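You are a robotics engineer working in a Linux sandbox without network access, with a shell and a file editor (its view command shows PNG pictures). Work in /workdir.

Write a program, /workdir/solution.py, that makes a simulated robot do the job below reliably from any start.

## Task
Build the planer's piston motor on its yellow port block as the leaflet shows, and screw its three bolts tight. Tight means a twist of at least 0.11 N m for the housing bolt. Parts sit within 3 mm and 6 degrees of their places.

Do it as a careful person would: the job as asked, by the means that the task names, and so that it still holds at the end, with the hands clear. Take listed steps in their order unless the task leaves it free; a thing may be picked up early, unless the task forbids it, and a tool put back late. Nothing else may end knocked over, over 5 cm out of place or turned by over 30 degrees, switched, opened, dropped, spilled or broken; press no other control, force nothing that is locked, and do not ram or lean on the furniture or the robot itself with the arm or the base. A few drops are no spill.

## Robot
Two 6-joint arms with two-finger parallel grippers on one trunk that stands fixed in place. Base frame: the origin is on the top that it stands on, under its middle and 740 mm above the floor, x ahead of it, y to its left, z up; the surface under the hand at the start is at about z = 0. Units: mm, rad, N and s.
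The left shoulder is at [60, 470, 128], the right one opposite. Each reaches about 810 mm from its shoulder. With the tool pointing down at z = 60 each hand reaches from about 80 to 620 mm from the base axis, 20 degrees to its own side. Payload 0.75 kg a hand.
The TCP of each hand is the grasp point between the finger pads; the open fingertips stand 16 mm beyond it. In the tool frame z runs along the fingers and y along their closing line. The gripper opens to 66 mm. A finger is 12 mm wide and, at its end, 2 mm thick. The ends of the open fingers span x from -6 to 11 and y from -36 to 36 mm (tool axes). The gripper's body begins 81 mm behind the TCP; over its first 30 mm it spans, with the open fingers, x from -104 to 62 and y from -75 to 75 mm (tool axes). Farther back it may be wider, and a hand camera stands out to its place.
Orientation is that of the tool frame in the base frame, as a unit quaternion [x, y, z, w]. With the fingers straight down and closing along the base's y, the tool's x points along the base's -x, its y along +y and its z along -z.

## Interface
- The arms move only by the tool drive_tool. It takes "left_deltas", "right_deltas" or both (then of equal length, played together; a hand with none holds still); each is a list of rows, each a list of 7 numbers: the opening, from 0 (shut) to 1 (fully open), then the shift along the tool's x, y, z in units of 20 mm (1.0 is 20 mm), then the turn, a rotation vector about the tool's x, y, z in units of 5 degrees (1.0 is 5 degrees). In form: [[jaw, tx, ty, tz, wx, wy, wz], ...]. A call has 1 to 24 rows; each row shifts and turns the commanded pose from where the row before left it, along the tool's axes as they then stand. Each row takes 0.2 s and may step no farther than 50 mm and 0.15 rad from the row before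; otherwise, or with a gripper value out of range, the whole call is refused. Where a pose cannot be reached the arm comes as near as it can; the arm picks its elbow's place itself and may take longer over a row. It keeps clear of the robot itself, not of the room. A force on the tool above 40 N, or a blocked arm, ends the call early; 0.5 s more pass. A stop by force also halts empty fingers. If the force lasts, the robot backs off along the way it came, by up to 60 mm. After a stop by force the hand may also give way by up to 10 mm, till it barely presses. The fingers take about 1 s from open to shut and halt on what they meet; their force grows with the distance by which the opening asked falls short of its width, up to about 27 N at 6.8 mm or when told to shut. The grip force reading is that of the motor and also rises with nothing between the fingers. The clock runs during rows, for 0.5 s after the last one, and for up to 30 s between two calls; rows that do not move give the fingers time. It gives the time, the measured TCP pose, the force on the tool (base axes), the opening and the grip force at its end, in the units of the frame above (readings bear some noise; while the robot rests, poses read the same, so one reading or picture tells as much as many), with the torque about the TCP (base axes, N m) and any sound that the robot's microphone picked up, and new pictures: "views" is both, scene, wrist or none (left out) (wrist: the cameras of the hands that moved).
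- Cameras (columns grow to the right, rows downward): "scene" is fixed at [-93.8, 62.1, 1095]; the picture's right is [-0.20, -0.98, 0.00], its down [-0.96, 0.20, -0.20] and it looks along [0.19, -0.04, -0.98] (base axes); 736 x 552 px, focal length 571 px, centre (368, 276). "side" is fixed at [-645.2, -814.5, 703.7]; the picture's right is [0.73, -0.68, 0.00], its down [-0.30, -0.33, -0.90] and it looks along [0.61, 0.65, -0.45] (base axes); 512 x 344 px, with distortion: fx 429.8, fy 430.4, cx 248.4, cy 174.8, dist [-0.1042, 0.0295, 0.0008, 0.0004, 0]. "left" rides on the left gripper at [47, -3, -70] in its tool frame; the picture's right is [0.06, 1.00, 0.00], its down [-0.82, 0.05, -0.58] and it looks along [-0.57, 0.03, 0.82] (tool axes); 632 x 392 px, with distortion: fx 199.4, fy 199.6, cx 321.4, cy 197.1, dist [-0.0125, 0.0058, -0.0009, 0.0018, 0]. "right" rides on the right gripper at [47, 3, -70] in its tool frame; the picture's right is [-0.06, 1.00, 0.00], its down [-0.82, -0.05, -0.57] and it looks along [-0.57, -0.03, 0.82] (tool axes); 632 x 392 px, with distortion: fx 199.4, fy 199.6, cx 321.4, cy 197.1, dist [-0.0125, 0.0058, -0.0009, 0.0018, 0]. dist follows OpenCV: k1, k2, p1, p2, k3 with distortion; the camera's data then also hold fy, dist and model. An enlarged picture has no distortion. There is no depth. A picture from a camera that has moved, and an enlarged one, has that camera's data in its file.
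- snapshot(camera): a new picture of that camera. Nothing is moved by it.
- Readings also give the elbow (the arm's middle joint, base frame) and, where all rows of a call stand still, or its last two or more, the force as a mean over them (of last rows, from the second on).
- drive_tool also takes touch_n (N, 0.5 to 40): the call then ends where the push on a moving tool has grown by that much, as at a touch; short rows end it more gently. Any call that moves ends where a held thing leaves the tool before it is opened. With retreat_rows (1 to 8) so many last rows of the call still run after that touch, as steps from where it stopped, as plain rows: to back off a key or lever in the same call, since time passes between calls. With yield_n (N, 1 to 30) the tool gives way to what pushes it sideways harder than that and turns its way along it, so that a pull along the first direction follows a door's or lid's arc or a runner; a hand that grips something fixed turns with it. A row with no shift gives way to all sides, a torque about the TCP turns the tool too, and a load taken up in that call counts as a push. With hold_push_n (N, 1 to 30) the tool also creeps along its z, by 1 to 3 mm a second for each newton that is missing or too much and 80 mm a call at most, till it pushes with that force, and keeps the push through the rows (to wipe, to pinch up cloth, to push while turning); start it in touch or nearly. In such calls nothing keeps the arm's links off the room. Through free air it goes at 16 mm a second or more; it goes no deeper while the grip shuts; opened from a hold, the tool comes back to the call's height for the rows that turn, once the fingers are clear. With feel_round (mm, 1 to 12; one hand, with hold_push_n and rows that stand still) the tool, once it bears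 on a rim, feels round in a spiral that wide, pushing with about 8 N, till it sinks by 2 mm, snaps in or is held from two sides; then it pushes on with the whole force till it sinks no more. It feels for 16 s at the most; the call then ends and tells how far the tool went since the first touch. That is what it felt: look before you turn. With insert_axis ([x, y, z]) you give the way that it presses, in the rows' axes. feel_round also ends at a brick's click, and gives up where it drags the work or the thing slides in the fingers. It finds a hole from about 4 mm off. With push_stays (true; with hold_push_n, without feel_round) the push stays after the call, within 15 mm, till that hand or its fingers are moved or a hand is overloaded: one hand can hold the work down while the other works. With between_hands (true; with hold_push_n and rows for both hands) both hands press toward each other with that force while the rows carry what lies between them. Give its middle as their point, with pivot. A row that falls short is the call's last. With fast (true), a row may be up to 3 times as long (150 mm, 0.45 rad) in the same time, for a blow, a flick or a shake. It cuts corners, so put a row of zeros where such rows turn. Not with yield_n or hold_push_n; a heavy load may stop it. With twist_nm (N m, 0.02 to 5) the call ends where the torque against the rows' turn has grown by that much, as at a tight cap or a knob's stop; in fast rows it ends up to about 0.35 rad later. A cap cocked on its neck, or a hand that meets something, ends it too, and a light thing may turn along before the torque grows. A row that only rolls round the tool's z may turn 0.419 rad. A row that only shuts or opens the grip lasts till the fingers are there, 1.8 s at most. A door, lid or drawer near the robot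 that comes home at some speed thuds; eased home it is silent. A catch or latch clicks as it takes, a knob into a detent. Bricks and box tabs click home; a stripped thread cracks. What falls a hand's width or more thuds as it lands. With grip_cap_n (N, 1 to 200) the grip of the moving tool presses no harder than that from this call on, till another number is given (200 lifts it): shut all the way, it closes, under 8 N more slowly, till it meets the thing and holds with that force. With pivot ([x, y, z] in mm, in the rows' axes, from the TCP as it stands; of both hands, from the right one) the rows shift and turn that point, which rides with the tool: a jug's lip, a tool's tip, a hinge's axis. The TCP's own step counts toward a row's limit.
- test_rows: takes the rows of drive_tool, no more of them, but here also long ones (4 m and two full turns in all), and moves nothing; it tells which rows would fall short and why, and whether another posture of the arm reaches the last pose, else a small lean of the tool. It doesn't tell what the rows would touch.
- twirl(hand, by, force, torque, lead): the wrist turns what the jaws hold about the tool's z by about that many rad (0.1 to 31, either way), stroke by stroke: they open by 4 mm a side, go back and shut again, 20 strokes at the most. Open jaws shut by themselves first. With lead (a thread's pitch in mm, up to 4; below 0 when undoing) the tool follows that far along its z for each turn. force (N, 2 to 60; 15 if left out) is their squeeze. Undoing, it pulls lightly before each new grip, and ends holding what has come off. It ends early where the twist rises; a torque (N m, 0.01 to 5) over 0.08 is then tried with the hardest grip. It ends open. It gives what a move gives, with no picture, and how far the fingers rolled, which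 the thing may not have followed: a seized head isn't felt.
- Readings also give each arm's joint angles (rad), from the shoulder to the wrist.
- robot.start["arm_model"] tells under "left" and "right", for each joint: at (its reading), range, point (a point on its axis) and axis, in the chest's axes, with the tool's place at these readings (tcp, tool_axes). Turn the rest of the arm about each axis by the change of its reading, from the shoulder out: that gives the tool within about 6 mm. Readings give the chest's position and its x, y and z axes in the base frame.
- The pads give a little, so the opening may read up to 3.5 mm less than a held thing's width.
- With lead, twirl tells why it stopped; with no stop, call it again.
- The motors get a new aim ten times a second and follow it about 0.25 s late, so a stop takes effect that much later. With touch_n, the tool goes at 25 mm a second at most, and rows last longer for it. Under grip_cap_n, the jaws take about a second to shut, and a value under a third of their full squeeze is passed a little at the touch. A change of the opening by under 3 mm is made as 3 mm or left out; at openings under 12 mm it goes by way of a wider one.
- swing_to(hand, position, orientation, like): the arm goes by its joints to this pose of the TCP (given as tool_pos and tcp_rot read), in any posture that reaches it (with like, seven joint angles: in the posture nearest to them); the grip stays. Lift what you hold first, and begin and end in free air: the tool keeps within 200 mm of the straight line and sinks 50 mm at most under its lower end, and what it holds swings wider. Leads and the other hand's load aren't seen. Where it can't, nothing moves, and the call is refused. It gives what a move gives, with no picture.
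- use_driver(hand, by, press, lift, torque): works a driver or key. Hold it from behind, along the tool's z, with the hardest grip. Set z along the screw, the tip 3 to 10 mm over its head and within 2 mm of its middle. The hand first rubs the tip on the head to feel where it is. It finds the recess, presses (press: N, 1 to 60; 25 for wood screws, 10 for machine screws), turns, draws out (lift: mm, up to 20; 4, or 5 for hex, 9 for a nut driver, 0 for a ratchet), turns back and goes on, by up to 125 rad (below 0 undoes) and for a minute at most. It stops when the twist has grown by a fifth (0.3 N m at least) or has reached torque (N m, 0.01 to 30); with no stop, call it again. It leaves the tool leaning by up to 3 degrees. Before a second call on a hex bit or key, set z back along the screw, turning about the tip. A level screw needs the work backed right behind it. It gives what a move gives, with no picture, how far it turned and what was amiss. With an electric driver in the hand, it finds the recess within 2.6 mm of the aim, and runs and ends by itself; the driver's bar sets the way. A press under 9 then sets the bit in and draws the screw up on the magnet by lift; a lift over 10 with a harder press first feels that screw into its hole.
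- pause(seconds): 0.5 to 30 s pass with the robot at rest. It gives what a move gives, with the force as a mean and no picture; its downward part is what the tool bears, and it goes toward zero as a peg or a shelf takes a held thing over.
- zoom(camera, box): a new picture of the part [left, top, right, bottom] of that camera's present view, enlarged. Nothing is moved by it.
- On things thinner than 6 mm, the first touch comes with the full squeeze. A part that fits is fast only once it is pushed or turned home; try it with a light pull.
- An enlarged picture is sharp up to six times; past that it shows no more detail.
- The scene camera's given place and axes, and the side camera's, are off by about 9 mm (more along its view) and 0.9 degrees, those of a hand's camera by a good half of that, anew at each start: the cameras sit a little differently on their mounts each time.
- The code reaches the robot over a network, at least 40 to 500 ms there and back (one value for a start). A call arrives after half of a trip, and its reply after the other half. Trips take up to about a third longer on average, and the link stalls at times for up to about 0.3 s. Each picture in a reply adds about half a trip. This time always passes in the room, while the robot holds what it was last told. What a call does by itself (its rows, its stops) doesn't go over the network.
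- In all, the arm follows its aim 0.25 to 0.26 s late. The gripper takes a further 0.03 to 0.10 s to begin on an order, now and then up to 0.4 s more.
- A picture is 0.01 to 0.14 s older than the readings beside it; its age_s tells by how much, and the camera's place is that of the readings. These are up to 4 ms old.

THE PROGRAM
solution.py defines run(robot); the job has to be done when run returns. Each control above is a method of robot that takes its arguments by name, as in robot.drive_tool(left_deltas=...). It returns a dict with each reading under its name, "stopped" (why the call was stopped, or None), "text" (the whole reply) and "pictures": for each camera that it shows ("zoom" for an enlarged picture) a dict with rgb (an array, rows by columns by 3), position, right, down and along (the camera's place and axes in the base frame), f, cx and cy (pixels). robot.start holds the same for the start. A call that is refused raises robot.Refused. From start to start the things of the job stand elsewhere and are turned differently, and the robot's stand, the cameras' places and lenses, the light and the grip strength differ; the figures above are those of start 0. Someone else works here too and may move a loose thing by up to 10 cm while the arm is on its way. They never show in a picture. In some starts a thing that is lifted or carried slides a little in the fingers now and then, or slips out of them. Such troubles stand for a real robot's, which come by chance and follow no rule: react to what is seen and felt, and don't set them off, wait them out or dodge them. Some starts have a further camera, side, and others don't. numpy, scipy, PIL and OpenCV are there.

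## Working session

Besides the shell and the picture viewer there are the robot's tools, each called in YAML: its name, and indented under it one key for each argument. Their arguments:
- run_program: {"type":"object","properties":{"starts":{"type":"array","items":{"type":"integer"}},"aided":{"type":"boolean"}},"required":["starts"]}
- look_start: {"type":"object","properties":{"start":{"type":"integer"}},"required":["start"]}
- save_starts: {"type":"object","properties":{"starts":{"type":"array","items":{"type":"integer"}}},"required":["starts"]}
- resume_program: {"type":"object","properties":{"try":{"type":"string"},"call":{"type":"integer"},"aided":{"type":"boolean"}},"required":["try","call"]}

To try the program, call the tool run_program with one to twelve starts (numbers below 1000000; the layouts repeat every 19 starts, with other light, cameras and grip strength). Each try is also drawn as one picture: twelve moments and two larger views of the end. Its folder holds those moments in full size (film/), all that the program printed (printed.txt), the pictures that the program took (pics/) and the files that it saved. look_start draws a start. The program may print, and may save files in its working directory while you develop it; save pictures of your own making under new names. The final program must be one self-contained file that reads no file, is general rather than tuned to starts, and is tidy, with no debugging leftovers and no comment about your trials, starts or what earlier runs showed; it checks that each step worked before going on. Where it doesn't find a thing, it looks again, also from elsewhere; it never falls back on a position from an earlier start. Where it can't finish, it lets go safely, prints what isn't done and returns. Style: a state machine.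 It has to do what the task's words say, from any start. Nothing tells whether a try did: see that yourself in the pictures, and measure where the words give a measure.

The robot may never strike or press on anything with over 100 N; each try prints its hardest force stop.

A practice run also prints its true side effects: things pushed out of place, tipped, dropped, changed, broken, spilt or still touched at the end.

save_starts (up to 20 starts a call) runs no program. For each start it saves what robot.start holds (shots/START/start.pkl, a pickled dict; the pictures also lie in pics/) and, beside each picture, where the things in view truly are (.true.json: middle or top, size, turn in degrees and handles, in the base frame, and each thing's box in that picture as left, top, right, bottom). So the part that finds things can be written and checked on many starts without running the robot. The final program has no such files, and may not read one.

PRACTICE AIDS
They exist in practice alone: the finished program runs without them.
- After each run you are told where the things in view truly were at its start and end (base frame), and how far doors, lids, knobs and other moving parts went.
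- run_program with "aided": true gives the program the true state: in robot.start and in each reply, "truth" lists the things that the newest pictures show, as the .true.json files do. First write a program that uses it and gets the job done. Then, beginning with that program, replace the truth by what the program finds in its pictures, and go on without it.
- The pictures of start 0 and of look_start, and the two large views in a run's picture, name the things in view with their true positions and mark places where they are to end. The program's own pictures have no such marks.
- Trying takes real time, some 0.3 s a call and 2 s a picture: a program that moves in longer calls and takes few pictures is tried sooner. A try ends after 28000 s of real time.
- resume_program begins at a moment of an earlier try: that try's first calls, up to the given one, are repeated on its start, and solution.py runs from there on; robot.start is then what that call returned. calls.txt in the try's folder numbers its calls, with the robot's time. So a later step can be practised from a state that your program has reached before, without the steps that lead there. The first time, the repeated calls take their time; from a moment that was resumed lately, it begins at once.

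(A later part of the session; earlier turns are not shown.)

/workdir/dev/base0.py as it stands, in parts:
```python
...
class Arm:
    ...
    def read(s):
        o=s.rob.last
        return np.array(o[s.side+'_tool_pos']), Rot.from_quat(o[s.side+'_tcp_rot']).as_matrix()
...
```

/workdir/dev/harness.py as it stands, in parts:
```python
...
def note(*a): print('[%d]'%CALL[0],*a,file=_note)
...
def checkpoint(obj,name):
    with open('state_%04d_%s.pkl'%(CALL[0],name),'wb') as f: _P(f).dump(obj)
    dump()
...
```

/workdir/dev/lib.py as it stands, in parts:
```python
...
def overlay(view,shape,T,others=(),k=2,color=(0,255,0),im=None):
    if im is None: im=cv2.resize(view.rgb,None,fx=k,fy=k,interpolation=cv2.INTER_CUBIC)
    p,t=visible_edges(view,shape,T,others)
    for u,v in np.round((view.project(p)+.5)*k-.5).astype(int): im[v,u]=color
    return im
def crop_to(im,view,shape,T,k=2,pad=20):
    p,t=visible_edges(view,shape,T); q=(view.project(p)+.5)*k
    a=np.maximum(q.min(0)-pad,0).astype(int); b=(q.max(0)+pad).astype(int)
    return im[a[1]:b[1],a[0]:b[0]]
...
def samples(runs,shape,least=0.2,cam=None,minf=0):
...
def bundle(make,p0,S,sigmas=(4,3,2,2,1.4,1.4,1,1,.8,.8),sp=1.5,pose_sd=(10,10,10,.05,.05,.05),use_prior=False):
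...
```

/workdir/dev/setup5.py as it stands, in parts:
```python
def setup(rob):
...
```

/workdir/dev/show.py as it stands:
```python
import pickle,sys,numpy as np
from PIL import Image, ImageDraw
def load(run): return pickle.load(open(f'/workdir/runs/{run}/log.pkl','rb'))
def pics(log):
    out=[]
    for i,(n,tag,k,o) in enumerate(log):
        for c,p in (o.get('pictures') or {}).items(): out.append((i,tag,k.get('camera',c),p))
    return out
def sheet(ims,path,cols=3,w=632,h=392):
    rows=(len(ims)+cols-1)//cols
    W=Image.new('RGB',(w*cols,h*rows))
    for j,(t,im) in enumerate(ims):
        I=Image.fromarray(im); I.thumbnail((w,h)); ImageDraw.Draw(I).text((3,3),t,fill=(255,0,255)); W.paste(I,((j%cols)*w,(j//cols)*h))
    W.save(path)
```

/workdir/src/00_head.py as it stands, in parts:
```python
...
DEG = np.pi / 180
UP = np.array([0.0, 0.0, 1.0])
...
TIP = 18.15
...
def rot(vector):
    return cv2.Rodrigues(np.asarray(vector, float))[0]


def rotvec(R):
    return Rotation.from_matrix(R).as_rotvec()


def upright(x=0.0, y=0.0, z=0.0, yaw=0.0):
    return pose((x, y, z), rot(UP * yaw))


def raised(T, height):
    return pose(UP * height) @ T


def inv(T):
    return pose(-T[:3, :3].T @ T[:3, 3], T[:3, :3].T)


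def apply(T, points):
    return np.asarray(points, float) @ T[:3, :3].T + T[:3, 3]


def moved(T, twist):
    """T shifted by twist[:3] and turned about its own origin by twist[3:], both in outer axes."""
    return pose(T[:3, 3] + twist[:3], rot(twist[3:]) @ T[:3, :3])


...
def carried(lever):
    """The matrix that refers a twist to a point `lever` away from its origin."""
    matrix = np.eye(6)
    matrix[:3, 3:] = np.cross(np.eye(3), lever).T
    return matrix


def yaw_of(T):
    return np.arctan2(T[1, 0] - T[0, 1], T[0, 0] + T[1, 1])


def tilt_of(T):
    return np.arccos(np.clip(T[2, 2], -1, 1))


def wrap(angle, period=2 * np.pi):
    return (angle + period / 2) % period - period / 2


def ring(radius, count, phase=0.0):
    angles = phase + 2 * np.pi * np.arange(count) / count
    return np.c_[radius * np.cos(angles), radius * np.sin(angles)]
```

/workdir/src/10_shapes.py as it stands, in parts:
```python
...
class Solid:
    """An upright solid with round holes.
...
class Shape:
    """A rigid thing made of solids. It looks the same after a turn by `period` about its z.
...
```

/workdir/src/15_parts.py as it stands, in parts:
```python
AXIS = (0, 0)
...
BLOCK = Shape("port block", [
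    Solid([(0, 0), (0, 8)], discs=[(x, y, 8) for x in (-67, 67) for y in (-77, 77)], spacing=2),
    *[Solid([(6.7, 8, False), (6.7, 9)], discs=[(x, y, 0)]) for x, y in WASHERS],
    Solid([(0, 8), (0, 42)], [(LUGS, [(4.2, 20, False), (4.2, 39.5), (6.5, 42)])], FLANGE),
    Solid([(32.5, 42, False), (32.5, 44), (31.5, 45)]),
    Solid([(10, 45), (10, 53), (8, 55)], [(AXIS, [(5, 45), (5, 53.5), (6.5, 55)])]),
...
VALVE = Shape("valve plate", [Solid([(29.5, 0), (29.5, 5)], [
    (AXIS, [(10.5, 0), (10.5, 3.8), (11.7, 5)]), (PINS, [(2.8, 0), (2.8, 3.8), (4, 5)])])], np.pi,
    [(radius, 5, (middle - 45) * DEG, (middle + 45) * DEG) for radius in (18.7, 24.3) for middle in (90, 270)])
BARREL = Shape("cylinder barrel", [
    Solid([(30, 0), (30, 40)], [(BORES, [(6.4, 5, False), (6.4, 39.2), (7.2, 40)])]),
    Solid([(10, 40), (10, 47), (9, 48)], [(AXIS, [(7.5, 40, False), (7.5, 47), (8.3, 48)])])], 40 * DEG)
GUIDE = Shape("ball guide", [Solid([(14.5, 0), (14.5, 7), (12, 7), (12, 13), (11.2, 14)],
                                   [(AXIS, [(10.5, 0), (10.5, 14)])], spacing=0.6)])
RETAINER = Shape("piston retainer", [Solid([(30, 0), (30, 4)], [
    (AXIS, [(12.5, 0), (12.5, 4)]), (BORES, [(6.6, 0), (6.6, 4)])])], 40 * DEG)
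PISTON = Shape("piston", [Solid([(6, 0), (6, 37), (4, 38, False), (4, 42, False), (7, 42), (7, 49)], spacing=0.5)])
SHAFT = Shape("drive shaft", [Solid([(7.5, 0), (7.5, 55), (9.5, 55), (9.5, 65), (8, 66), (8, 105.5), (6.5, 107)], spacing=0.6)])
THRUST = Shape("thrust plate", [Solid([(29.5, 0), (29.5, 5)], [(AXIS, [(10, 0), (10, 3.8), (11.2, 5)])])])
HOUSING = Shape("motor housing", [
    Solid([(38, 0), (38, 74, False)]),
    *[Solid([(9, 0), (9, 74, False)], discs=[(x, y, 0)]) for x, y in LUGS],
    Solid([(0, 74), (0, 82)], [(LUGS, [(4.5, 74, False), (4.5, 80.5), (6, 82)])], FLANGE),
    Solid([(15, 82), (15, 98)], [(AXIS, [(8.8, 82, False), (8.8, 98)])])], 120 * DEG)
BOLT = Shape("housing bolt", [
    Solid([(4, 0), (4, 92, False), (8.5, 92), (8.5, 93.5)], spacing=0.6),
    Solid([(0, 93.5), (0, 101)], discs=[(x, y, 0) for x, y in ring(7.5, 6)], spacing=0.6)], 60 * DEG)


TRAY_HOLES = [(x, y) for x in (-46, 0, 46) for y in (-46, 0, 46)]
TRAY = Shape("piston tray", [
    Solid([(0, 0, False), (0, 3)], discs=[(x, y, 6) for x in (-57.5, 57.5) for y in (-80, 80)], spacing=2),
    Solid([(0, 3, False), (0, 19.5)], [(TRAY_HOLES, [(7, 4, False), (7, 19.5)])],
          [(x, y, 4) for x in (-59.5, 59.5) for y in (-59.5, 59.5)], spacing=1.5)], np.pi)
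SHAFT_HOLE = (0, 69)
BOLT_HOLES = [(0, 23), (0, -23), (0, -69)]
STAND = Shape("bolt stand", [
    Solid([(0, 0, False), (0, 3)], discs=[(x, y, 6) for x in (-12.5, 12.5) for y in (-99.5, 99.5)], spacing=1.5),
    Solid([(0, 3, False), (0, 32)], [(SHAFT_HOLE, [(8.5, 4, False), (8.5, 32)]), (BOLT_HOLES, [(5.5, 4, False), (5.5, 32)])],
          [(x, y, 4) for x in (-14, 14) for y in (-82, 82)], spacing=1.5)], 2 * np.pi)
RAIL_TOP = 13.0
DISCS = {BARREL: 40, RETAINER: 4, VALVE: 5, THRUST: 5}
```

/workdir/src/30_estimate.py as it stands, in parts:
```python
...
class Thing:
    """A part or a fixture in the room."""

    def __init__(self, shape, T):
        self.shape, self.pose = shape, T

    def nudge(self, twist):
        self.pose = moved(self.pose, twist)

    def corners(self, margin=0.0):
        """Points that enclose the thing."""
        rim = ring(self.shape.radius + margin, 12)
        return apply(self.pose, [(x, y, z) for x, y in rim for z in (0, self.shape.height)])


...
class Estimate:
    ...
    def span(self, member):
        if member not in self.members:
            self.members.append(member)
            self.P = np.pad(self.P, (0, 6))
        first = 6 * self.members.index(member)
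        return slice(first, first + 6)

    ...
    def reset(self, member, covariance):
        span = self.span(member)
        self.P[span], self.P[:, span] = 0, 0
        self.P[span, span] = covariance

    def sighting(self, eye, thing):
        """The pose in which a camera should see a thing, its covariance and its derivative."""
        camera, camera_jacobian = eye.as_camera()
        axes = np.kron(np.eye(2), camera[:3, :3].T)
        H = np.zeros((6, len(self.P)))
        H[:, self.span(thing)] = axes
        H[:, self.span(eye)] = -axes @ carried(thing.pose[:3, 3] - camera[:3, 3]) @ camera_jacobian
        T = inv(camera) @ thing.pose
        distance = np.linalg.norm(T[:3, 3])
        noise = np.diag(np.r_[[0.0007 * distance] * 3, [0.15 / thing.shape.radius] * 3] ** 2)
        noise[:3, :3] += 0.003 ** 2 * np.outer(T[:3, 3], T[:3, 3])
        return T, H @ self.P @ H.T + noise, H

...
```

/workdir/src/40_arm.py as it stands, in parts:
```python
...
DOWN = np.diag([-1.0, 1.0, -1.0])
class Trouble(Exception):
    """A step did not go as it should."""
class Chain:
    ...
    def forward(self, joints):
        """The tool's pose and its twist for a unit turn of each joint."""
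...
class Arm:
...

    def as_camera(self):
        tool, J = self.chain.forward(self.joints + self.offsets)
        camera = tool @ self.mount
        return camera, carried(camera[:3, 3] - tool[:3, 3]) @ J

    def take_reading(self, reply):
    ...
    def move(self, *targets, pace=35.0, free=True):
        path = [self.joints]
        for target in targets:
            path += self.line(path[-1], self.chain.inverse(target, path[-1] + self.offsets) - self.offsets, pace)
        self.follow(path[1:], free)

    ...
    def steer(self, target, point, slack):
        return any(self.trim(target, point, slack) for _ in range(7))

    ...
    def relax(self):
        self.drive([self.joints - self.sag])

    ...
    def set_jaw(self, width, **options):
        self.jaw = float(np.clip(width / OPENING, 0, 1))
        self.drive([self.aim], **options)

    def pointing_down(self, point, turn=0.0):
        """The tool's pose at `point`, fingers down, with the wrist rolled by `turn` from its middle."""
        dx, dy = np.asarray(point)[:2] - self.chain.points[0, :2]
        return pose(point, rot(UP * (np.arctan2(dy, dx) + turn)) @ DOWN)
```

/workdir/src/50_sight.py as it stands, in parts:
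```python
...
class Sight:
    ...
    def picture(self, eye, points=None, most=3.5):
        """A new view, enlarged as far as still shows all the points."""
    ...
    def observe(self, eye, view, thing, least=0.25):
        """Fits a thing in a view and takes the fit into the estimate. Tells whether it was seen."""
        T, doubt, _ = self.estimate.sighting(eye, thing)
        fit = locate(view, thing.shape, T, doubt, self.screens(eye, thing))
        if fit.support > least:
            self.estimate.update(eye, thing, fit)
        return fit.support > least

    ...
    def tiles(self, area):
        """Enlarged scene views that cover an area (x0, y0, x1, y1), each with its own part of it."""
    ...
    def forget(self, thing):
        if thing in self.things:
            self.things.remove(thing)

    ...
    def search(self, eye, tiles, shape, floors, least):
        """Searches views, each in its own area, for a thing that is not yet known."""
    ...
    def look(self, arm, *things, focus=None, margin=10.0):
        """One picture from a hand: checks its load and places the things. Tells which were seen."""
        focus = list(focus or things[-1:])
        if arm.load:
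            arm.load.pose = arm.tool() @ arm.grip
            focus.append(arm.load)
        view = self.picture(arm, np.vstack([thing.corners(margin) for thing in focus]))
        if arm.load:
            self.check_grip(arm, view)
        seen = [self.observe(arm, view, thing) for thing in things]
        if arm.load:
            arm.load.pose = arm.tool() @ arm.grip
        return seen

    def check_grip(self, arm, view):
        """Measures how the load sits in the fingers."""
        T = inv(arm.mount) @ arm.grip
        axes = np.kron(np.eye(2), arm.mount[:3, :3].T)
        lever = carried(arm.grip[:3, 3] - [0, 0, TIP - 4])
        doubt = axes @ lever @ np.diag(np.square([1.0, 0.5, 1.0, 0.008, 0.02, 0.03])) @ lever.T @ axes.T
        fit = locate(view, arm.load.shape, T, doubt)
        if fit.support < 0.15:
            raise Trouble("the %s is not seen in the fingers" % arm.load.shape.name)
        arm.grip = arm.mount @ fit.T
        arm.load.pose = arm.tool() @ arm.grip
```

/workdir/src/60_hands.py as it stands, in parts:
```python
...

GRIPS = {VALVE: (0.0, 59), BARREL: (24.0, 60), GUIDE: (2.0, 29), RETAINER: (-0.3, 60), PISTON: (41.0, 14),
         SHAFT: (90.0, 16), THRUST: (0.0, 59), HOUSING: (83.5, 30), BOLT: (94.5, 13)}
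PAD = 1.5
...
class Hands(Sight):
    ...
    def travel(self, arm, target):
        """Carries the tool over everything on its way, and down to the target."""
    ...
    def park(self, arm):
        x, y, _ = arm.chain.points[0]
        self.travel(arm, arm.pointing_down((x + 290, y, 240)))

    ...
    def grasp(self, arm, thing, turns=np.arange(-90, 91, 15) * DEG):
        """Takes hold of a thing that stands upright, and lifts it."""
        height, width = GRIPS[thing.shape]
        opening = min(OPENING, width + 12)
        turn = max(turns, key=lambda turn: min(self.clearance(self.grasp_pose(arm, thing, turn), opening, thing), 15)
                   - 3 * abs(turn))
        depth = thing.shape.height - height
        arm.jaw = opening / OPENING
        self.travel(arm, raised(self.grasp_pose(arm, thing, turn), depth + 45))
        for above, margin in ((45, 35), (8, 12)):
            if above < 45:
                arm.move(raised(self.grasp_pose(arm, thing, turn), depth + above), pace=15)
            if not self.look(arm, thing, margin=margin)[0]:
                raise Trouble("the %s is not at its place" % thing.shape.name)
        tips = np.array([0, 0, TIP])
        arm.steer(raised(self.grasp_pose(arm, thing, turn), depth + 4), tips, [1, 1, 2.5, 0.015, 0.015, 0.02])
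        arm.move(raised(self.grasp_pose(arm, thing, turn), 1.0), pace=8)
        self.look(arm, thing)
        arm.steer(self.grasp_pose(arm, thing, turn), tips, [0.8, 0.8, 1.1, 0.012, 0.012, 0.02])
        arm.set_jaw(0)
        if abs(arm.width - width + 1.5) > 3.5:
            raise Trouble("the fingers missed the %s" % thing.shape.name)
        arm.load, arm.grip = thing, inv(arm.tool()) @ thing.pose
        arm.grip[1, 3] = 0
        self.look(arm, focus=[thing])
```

View /workdir/pics/c1.png

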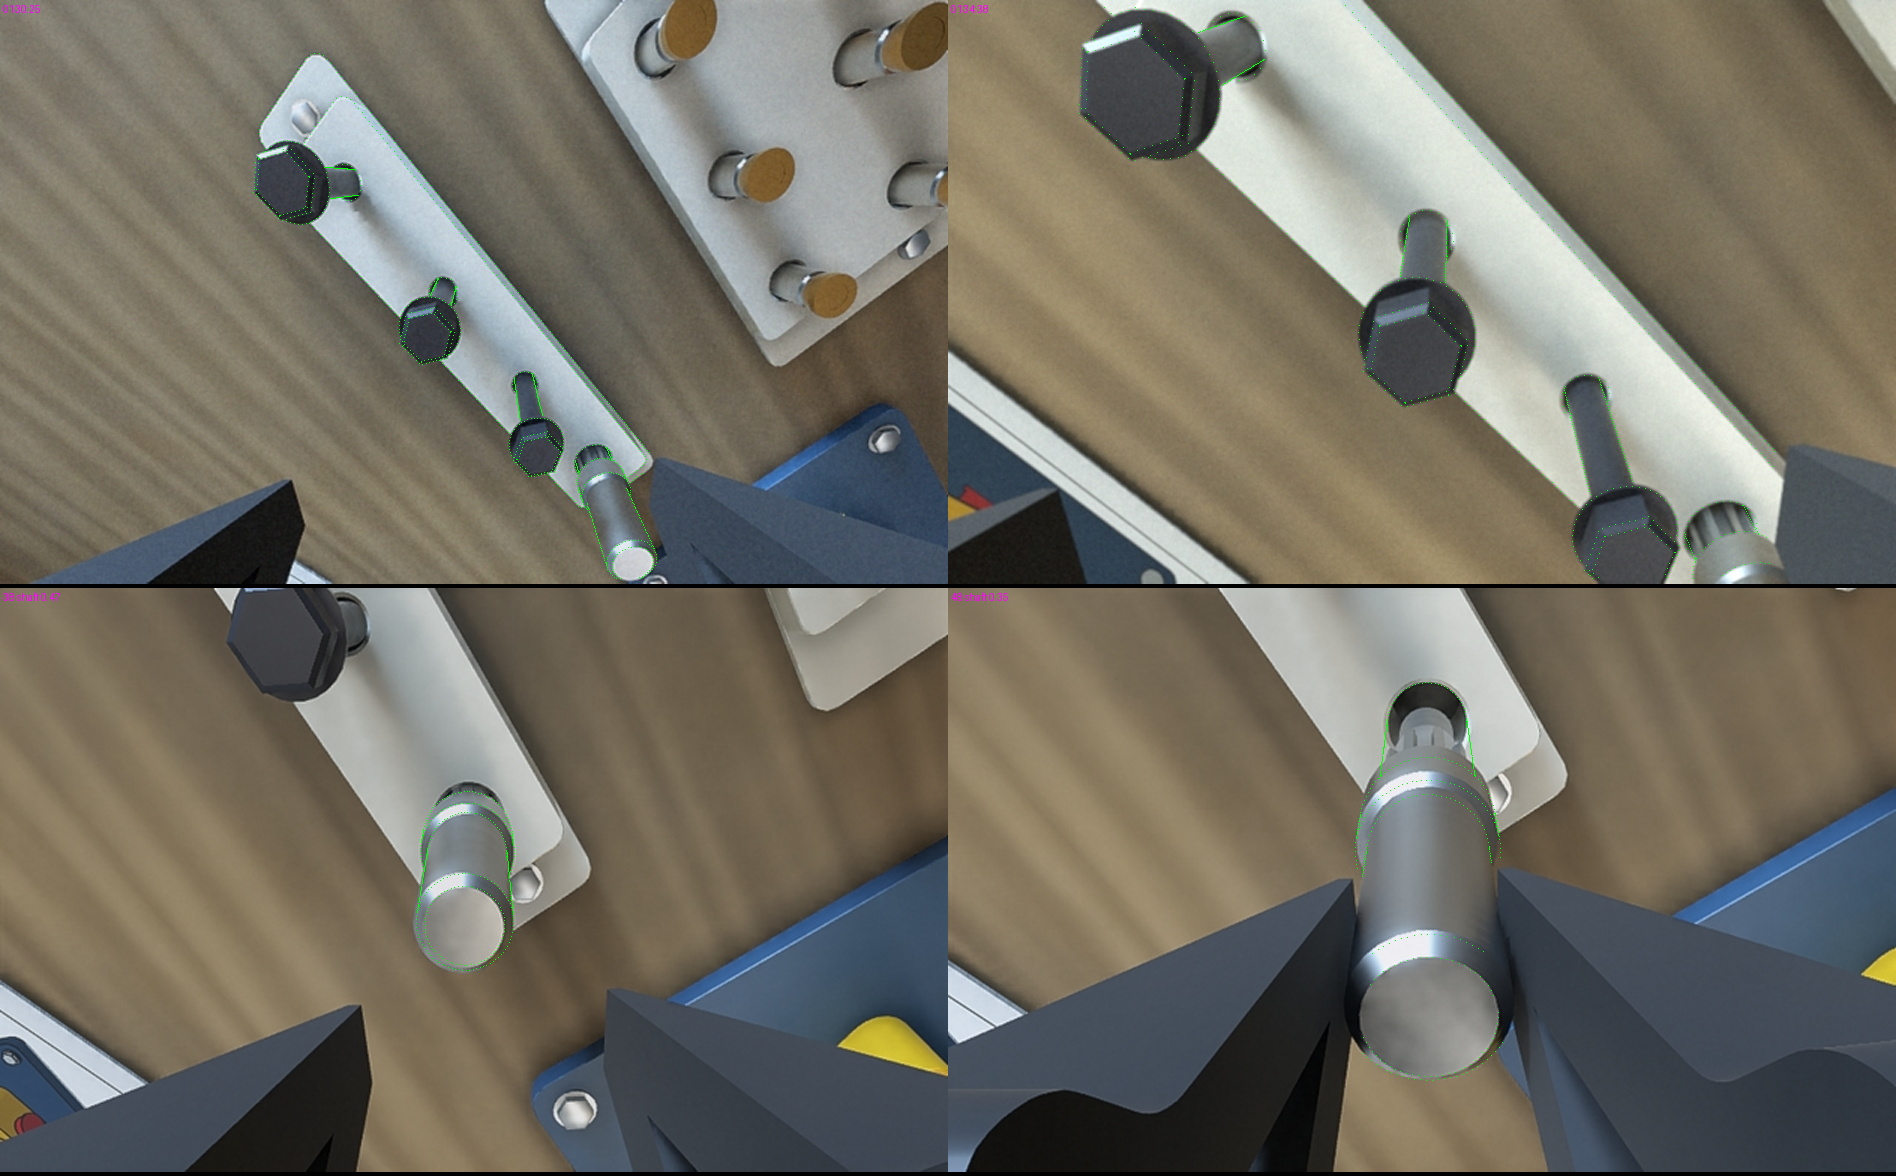

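```bash
cd /workdir && python3 - <<'E'
p='/workdir/src/15_parts.py'; s=open(p).read()
a=s.index('PISTON = '); b=s.index('THRUST = ')
s=s[:a]+'''PISTON = Shape("piston", [Solid([(6, 0), (6, 34.3), (5.2, 35.3, False), (5.2, 36.3), (5.85, 39, False),
                                 (5.85, 45, False), (7, 45), (7, 49)], spacing=0.5)])
SHAFT = Shape("drive shaft", [Solid([(5, 0), (5, 15, False), (5.8, 15, False), (5.8, 22, False), (7.2, 24, False),
                                     (7.2, 46.5, False), (9.5, 46.5), (9.5, 60), (8, 61.5), (8, 105.5), (6.5, 107)],
                                    spacing=0.6)])
'''+s[b:]
a=s.index('BOLT = '); b=s.index('RAIL_TOP')
s=s[:a]+'''BOLT = Shape("housing bolt", [
    Solid([(2.8, 0, False), (3.9, 2.7), (3.9, 88.5, False), (8.5, 88.5), (8.5, 90.5)], spacing=0.6),
    Solid([(0, 90.5), (0, 99), (-1, 100)], discs=[(x, y, 0) for x, y in ring(7.5, 6, 30 * DEG)], spacing=0.6)], 60 * DEG)

TRAY_HOLES = [(x, y) for x in (-46, 0, 46) for y in (-46, 0, 46)]
TRAY = Shape("piston tray", [
    Solid([(0, 0, False), (0, 4)], discs=[(x, y, 5) for x in (-58, 58) for y in (-78, 78)], spacing=2),
    Solid([(0, 4, False), (0, 18.3)], [(TRAY_HOLES, [(7.4, 4, False), (7.4, 18.3)])],
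          [(x, y, 4) for x in (-59, 59) for y in (-59, 59)], spacing=1.5)], np.pi)
SHAFT_HOLE = (0, 69)
BOLT_HOLES = [(0, 23), (0, -23), (0, -69)]
STAND = Shape("bolt stand", [
    Solid([(0, 0, False), (0, 4)], discs=[(x, y, 5) for x in (-13, 13) for y in (-100, 100)], spacing=1.5),
    Solid([(0, 4, False), (0, 34)], [(SHAFT_HOLE, [(8.2, 4, False), (8.2, 34)]), (BOLT_HOLES, [(5.1, 4, False), (5.1, 34)])],
          [(x, y, 4) for x in (-14, 14) for y in (-81, 81)], spacing=1.5)], 2 * np.pi)
'''+s[b:]
open(p,'w').write(s)
E
cat > dev/c10.py <<'E'
from lib import *
st=pickle.load(open('/workdir/shots/2/start.pkl','rb')); print(np.array(st['arm_model']['right']['range']).T)
def guide(r0,z0,r1,z1,r2,z2,r3,ri): return Shape('g',[Solid([(r0,0),(r0,z0),(r1,z1),(r2,z1),(r2,z2),(r3,14)],[(AXIS,[(ri,0),(ri,14)])],spacing=0.5)])
S=samples(['008_start0'],'ball guide',0.1)
g,p=bundle(guide,dict(r0=14.5,z0=3,r1=13.5,z1=7,r2=12,z2=13,r3=11.5,ri=10.5),S,pose_sd=(3,3,0.7,.005,.005,.005),use_prior=True)
ims=[(s[3],crop_to(overlay(s[0],g,s[1],[],3),s[0],g,s[1],3)) for s in S[1:]]
def piston(r,z1,z2,r2,rf,zf): return Shape('p',[Solid([(r,0),(r,z1),(5.2,z1+1,False),(5.2,z2),(r2,39,False),(r2,zf,False),(rf,zf),(rf,49)],spacing=.5)])
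S=samples(['013_start2','008_start2'],'piston',0.1); print([s[3] for s in S])
g,p=bundle(piston,dict(r=6,z1=34.3,z2=36.3,r2=5.85,rf=7,zf=45),S,pose_sd=(3,3,3,.02,.02,.02),use_prior=True,sigmas=(3,2,2,1.4,1.4,1,1,.8))
ims+=[(s[3],crop_to(overlay(s[0],g,s[1],[],3),s[0],g,s[1],3)) for s in S[4:6]]
sheet(ims,'/workdir/pics/c1.png',4,480,600)
E
python3 dev/c10.py
```

```text
[[-3.05 -1.82  0.    0.03 -3.05 -1.83 -3.05]
 [ 3.05  1.22  0.    3.11  3.05  2.2   3.05]]
r0=14.45(0.06) z0=4.87(0.16) r1=12.93(0.06) z1=7.04(0.19) r2=11.75(0.05) z2=13.85(0.15) r3=11.77(0.05) ri=10.82(0.05)
 support [0.47 0.31 0.33]
['0132:62', '0132:64', '0132:67', '0132:70', '0132:72', '0132:74', '0132:76', '0132:78', '0082:38', '0082:40', '0082:44', '0082:49', '0082:51']
r=6.08(0.02) z1=34.72(0.08) z2=35.50(0.09) r2=5.94(0.08) rf=6.94(0.03) zf=44.96(0.08)
 support [0.66 0.66 0.62 0.56 0.51 0.63 0.36 0.53 0.7  0.66 0.62 0.54 0.5 ]
```

View /workdir/pics/c1.png

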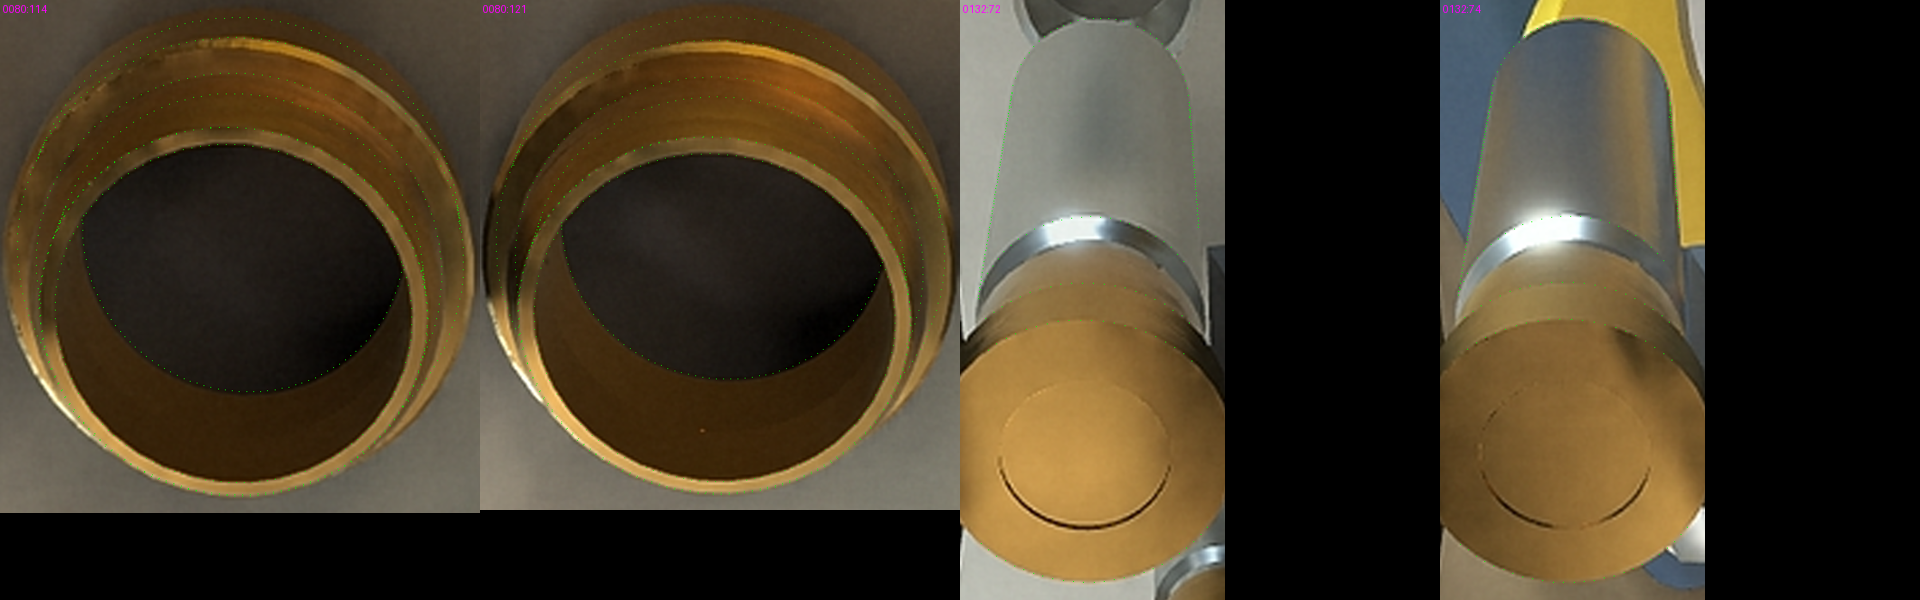

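```bash
cd /workdir && python3 - <<'E'
def sub(f,a,b,n=1):
    p='/workdir/src/'+f; s=open(p).read(); assert s.count(a)>=1,(f,a); open(p,'w').write(s.replace(a,b))
sub('15_parts.py','''Solid([(14.5, 0), (14.5, 7), (12, 7), (12, 13), (11.2, 14)],
                                   [(AXIS, [(10.5, 0), (10.5, 14)])], spacing=0.6)])''','''Solid([(14.5, 0), (14.5, 6.3), (13.8, 7), (11.8, 7), (11.8, 14)],
                                   [(AXIS, [(10.8, 0), (10.8, 14)])], spacing=0.6)])''')
sub('15_parts.py','(6, 34.3), (5.2, 35.3, False), (5.2, 36.3), (5.85, 39, False),\n                                 (5.85, 45, False)','(6, 34.6), (5.2, 35.4), (5.2, 36.3, False), (5.9, 39, False),\n                                 (5.9, 45, False)')
sub('30_estimate.py','''    """A part or a fixture in the room."""

    def __init__(self, shape, T):
        self.shape, self.pose = shape, T

    def nudge(self, twist):
        self.pose = moved(self.pose, twist)
''','''    """A part or a fixture. It rests at `place`, or is carried by the arm `holder`."""

    def __init__(self, shape, T):
        self.shape, self.place, self.holder = shape, T, None

    @property
    def pose(self):
        return self.holder.tool() @ self.holder.grip if self.holder else self.place

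    def nudge(self, twist):
        self.place = moved(self.place, twist)

    def source(self):
        """The member whose unknowns set the thing's pose, and how the pose changes with them."""
        if self.holder:
            return self.holder, self.holder.riding(self.holder.grip)[1]
        return self, np.eye(6)
''')
sub('30_estimate.py','''        H[:, self.span(thing)] = axes
''','''        member, jacobian = thing.source()
        H[:, self.span(member)] = axes @ jacobian
''')
sub('40_arm.py','''    def as_camera(self):
        tool, J = self.chain.forward(self.joints + self.offsets)
        camera = tool @ self.mount
        return camera, carried(camera[:3, 3] - tool[:3, 3]) @ J
''','''    def riding(self, T):
        """The pose of a frame that is fixed to the tool, and how it changes with the joints."""
        tool, J = self.chain.forward(self.joints + self.offsets)
        return tool @ T, carried(tool[:3, :3] @ T[:3, 3]) @ J

    def as_camera(self):
        return self.riding(self.mount)
''')
sub('50_sight.py','''        if arm.load:
            arm.load.pose = arm.tool() @ arm.grip
            focus.append(arm.load)
''','''        if arm.load:
            focus.append(arm.load)
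''')
sub('50_sight.py','''        seen = [self.observe(arm, view, thing) for thing in things]
        if arm.load:
            arm.load.pose = arm.tool() @ arm.grip
        return seen
''','''        return [self.observe(arm, view, thing) for thing in things]
''')
sub('50_sight.py','''        arm.grip = arm.mount @ fit.T
        arm.load.pose = arm.tool() @ arm.grip
''','''        arm.grip = arm.mount @ fit.T
''')
sub('60_hands.py','''        arm.grip[1, 3] = 0
''','''        arm.grip[1, 3], thing.holder = 0, arm
''')
sub('60_hands.py','GRIPS = {VALVE: (0.0, 59), BARREL: (24.0, 60), GUIDE: (2.0, 29), RETAINER: (-0.3, 60), PISTON: (41.0, 14),\n         SHAFT: (90.0, 16), THRUST: (0.0, 59), HOUSING: (83.5, 30), BOLT: (94.5, 13)}',
 'GRIPS = {VALVE: (-1.5, 59), BARREL: (24.0, 60), GUIDE: (1.0, 29), RETAINER: (-3.0, 60), PISTON: (41.0, 14),\n         SHAFT: (90.0, 16), THRUST: (-2.5, 59), HOUSING: (83.5, 30), BOLT: (91.3, 13)}')
E
cat > src/70_fitting.py <<'E'


# -------------------------------------------------------------------------------------- fitting

class Level:
    """A point on a thing that the foot of a part has to pass, or to end at."""

    def __init__(self, thing, z, at=AXIS):
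        self.thing, self.point = thing, np.array([*at, z], float)

    def position(self):
        return apply(self.thing.pose, self.point)


class Fitter(Hands):
    """Leads held parts through narrow places to their seats."""

    def over(self, arm, level, height, yaw, shift=(0, 0)):
        """The tool's pose that holds the load upright, with its foot `height` above a level."""
        return upright(*(level.position() + [*shift, height]), yaw) @ inv(arm.grip)

    def height(self, arm, level):
        return arm.load.pose[2, 3] - level.position()[2]

    def enter(self, arm, gate, yaw, watch, depth):
        """Lowers the load through a gate by `depth`; where it is held up, lifts it and aims anew."""
        slack = [0.6, 0.6, 1.5, 0.012, 0.012, 0.012 if arm.load.shape.period else 0.1]
        for shift in np.r_[np.zeros((3, 2)), ring(0.9, 5), ring(1.6, 6)]:
            arm.steer(self.over(arm, gate, 2.5, yaw(), shift), arm.grip[:3, 3], slack)
            watch()
            arm.steer(self.over(arm, gate, 2.5, yaw(), shift), arm.grip[:3, 3], slack)
            arm.move(self.over(arm, gate, -depth, yaw(), shift), pace=3, free=False)
            note('enter', self.height(arm, gate), arm.load.pose[:3, 3] - gate.position(), arm.force)
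            if self.height(arm, gate) < -2:
                return
            arm.move(raised(arm.tool(), 4), free=False)
        raise Trouble("the %s does not go in" % arm.load.shape.name)

    def release(self, arm, rest):
        """Opens the fingers, expects the load to settle at height `rest`, and draws the hand off."""
        thing, T = arm.load, arm.load.pose
        arm.relax()
        arm.set_jaw(arm.width + 9)
        thing.holder, arm.load, thing.place = None, None, upright(*T[:2, 3], rest, yaw_of(T))
        self.estimate.reset(thing, np.diag(np.square([1.2, 1.2, 1.5, 0.01, 0.01, 0.03])))
        arm.move(raised(arm.tool(), thing.shape.height - GRIPS[thing.shape][0] + 30), pace=8, free=False)
E
cat > dev/e9.py <<'E'
def cam_pose(arm,c,dist,elev,turn=0.0,off=0.0):
    R0=arm.pointing_down(c,turn)[:3,:3]; out=-R0[:,0]
    R=R0@rot([0,-(55*DEG-elev-off),0])
    return pose(c-dist*(out*np.cos(elev)-UP*np.sin(elev))-R@arm.mount[:3,3],R)
def watch_side(S,things,tag):
    arm=S.right; S.robot.tag=tag
    v=S.picture(arm,np.vstack([t.corners(5) for t in things[-1:]]),5); S.robot.tag=''
    for t in things:
        if not t.holder: S.observe(arm,v,t)
def put(S,arm,t,gates,seat,yaw,marks,tips=-99,focus=None):
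    watch=lambda:S.look(arm,*marks,focus=focus or marks[-1:])
    S.travel(arm,S.over(arm,gates[0],20,yaw())); watch()
    arm.move(S.over(arm,gates[0],4,yaw()),pace=8)
    for g in gates:
        if S.height(arm,g)>6: arm.move(S.over(arm,g,3,yaw()),pace=6,free=False)
        if S.height(arm,g)>-2: S.enter(arm,g,yaw,watch,6)
    floor=max(-3,tips+0.5-(arm.grip[2,3]-TIP))
    arm.move(S.over(arm,seat,floor,yaw()),pace=5,free=False); note('seat',t.shape.name,'floor',floor,t.pose[:3,3]-seat.position(),arm.force); watch()
    note('seat',t.pose[:3,3]-seat.position(),'grip',arm.grip[:3,3])
    S.release(arm,seat.position()[2]); S.look(arm,*marks,t)
    note('PLACED',t.shape.name,(inv(S.by[BLOCK.name].pose)@t.pose)[:3,3],wrap(yaw_of(t.pose)-yaw())/DEG,tilt_of(t.pose)/DEG)
def fetch(S,arm,t,*turns):
    S.grasp(arm,t,*turns); note('GRASPED',t.shape.name,arm.width,arm.grip[:3,3],rotvec(arm.grip[:3,:3]@DOWN)/DEG)
    arm.move(raised(arm.tool(),40),pace=8)
def nearest(t,base):
    spin=wrap(yaw_of(t.pose)-yaw_of(base.pose)); spin-=wrap(spin,t.shape.period) if t.shape.period else 0
    return lambda:yaw_of(base.pose)+spin
def dev_main(rob):
    S=setup(rob); B=S.by[BLOCK.name]; L=S.left; valve,barrel,guide,ret=(S.by[s.name] for s in (VALVE,BARREL,GUIDE,RETAINER))
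    c=B.pose[:3,3]+UP*75; S.right.move(raised(cam_pose(S.right,c,270,15*DEG,off=10*DEG),40),cam_pose(S.right,c,270,15*DEG,off=10*DEG)); watch_side(S,[B],'block')
    checkpoint(S,'setup')
    fetch(S,L,valve); put(S,L,valve,[Level(B,55),Level(B,49)],Level(B,45),nearest(valve,B),[B],0,[valve]); watch_side(S,[B,valve],'valve'); checkpoint(S,'valve')
    fetch(S,L,barrel); put(S,L,barrel,[Level(B,55)],Level(B,50),nearest(barrel,B),[B],-99,[barrel]); watch_side(S,[B,barrel],'barrel'); checkpoint(S,'barrel')
    S.travel(L,L.pointing_down(guide.pose[:3,3]+UP*170))
    if not S.look(L,guide,margin=30)[0]:
        S.park(L); S.forget(guide); guide=S.by[GUIDE.name]=S.search(S.scene,S.tiles((100,0,450,400)),GUIDE,[0],0.42)
    fetch(S,L,guide); put(S,L,guide,[Level(barrel,48)],Level(barrel,40),nearest(guide,B),[B,barrel],0); watch_side(S,[B,barrel,guide],'guide'); checkpoint(S,'guide')
    fetch(S,L,ret); put(S,L,ret,[Level(guide,14)],Level(guide,7),nearest(ret,barrel),[B,barrel,guide],-7,[ret]); watch_side(S,[B,barrel,guide,ret],'ret'); checkpoint(S,'ret')
E
./build.sh dev/setup5.py dev/e9.py
```

```text
1167 solution.py
```

run_program:
  starts: [1,2]

```text
start 1: the program ran to its end; ended at 117 s after 48 calls; force stops 0; side effects: motor valve is still touched; picture: runs/014_start1/film.png
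truly, at the start (base frame, mm): valve plate middle [75.0, 145.0, 16.0], turned -70.0 degrees; cylinder barrel middle [180.0, 167.0, 24.0], turned -102.0 degrees; ball guide middle [262.0, 170.0, 7.0], turned -65.0 degrees; piston retainer middle [75.0, 235.0, 15.0], turned -90.0 degrees; motor piston middle [59.0, -169.0, 29.0], turned -90.0 degrees; motor piston middle [59.0, -215.0, 29.0], turned -90.0 degrees; motor piston middle [59.0, -261.0, 29.0], turned -90.0 degrees; motor piston middle [105.0, -169.0, 29.0], turned -90.0 degrees; motor piston middle [105.0, -215.0, 29.0], turned -90.0 degrees; motor piston middle [105.0, -261.0, 29.0], turned -90.0 degrees; motor piston middle [151.0, -169.0, 29.0], turned -90.0 degrees; motor piston middle [151.0, -215.0, 29.0], turned -90.0 degrees; motor piston middle [151.0, -261.0, 29.0], turned -90.0 degrees; drive shaft middle [250.0, -166.0, 58.0], turned -90.0 degrees; thrust plate middle [75.0, 325.0, 16.0], turned -90.0 degrees; motor housing middle [226.0, 285.0, 49.0], turned -89.0 degrees
truly, at the end (base frame, mm): valve plate middle [75.0, 144.0, 59.0], turned -70.0 degrees; cylinder barrel middle [180.0, 167.0, 24.0], turned -102.0 degrees; ball guide middle [262.0, 170.0, 7.0], turned -65.0 degrees; piston retainer middle [75.0, 235.0, 15.0], turned -90.0 degrees; motor piston middle [59.0, -169.0, 29.0], turned -90.0 degrees; motor piston middle [59.0, -215.0, 29.0], turned -90.0 degrees; motor piston middle [59.0, -261.0, 29.0], turned -90.0 degrees; motor piston middle [105.0, -169.0, 29.0], turned -90.0 degrees; motor piston middle [105.0, -215.0, 29.0], turned -90.0 degrees; motor piston middle [105.0, -261.0, 29.0], turned -90.0 degrees; motor piston middle [151.0, -169.0, 29.0], turned -90.0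 degrees; motor piston middle [151.0, -215.0, 29.0], turned -90.0 degrees; motor piston middle [151.0, -261.0, 29.0], turned -90.0 degrees; drive shaft middle [250.0, -166.0, 58.0], turned -90.0 degrees; thrust plate middle [75.0, 325.0, 16.0], turned -90.0 degrees; motor housing middle [226.0, 285.0, 49.0], turned -89.0 degrees
Traceback (most recent call last):
  File "solution.py", line 1100, in run
    try: dev_main(rob)
         ~~~~~~~~^^^^^
  File "solution.py", line 1161, in dev_main
    fetch(S,L,valve); put(S,L,valve,[Level(B,55),Level(B,49)],Level(B,45),nearest(valve,B),[B],0,[valve]); watch_side(S,[B,valve],'valve'); checkpoint(S,'valve')
                      ~~~^^^^^^^^^^^^^^^^^^^^^^^^^^^^^^^^^^^^^^^^^^^^^^^^^^^^^^^^^^^^^^^^^^^^^^^^^^^^^^^^
  File "solution.py", line 1141, in put
    S.travel(arm,S.over(arm,gates[0],20,yaw())); watch()
                 ^^^^^^
AttributeError: 'Hands' object has no attribute 'over'
calls 48 wall 110 cpu 48

start 2: the program ran to its end; ended at 112 s after 47 calls; force stops 0; side effects: motor valve is still touched; picture: runs/014_start2/film.png
truly, at the start (base frame, mm): valve plate middle [75.0, 145.0, 16.0], turned -70.0 degrees; cylinder barrel middle [161.0, 146.0, 24.0], turned -96.0 degrees; ball guide middle [236.0, 163.0, 7.0], turned -112.0 degrees; piston retainer middle [75.0, 235.0, 15.0], turned -90.0 degrees; motor piston middle [59.0, -169.0, 29.0], turned -90.0 degrees; motor piston middle [59.0, -215.0, 29.0], turned -90.0 degrees; motor piston middle [59.0, -261.0, 29.0], turned -90.0 degrees; motor piston middle [105.0, -169.0, 29.0], turned -90.0 degrees; motor piston middle [105.0, -215.0, 29.0], turned -90.0 degrees; motor piston middle [105.0, -261.0, 29.0], turned -90.0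 degrees; motor piston middle [151.0, -169.0, 29.0], turned -90.0 degrees; motor piston middle [151.0, -215.0, 29.0], turned -90.0 degrees; motor piston middle [151.0, -261.0, 29.0], turned -90.0 degrees; drive shaft middle [250.0, -166.0, 58.0], turned -90.0 degrees; thrust plate middle [75.0, 325.0, 16.0], turned -90.0 degrees; motor housing middle [286.0, 265.0, 49.0], turned -102.0 degrees
truly, at the end (base frame, mm): valve plate middle [75.0, 143.0, 58.0], turned -70.0 degrees; cylinder barrel middle [161.0, 146.0, 24.0], turned -96.0 degrees; ball guide middle [236.0, 163.0, 7.0], turned -112.0 degrees; piston retainer middle [75.0, 235.0, 15.0], turned -90.0 degrees; motor piston middle [59.0, -169.0, 29.0], turned -90.0 degrees; motor piston middle [59.0, -215.0, 29.0], turned -90.0 degrees; motor piston middle [59.0, -261.0, 29.0], turned -90.0 degrees; motor piston middle [105.0, -169.0, 29.0], turned -90.0 degrees; motor piston middle [105.0, -215.0, 29.0], turned -90.0 degrees; motor piston middle [105.0, -261.0, 29.0], turned -90.0 degrees; motor piston middle [151.0, -169.0, 29.0], turned -90.0 degrees; motor piston middle [151.0, -215.0, 29.0], turned -90.0 degrees; motor piston middle [151.0, -261.0, 29.0], turned -90.0 degrees; drive shaft middle [250.0, -166.0, 58.0], turned -90.0 degrees; thrust plate middle [75.0, 325.0, 16.0], turned -90.0 degrees; motor housing middle [286.0, 265.0, 49.0], turned -102.0 degrees
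Traceback (most recent call last):
  File "solution.py", line 1100, in run
    try: dev_main(rob)
         ~~~~~~~~^^^^^
  File "solution.py", line 1161, in dev_main
    fetch(S,L,valve); put(S,L,valve,[Level(B,55),Level(B,49)],Level(B,45),nearest(valve,B),[B],0,[valve]); watch_side(S,[B,valve],'valve'); checkpoint(S,'valve')
                      ~~~^^^^^^^^^^^^^^^^^^^^^^^^^^^^^^^^^^^^^^^^^^^^^^^^^^^^^^^^^^^^^^^^^^^^^^^^^^^^^^^^
  File "solution.py", line 1141, in put
    S.travel(arm,S.over(arm,gates[0],20,yaw())); watch()
                 ^^^^^^
AttributeError: 'Hands' object has no attribute 'over'
calls 47 wall 108 cpu 48
```

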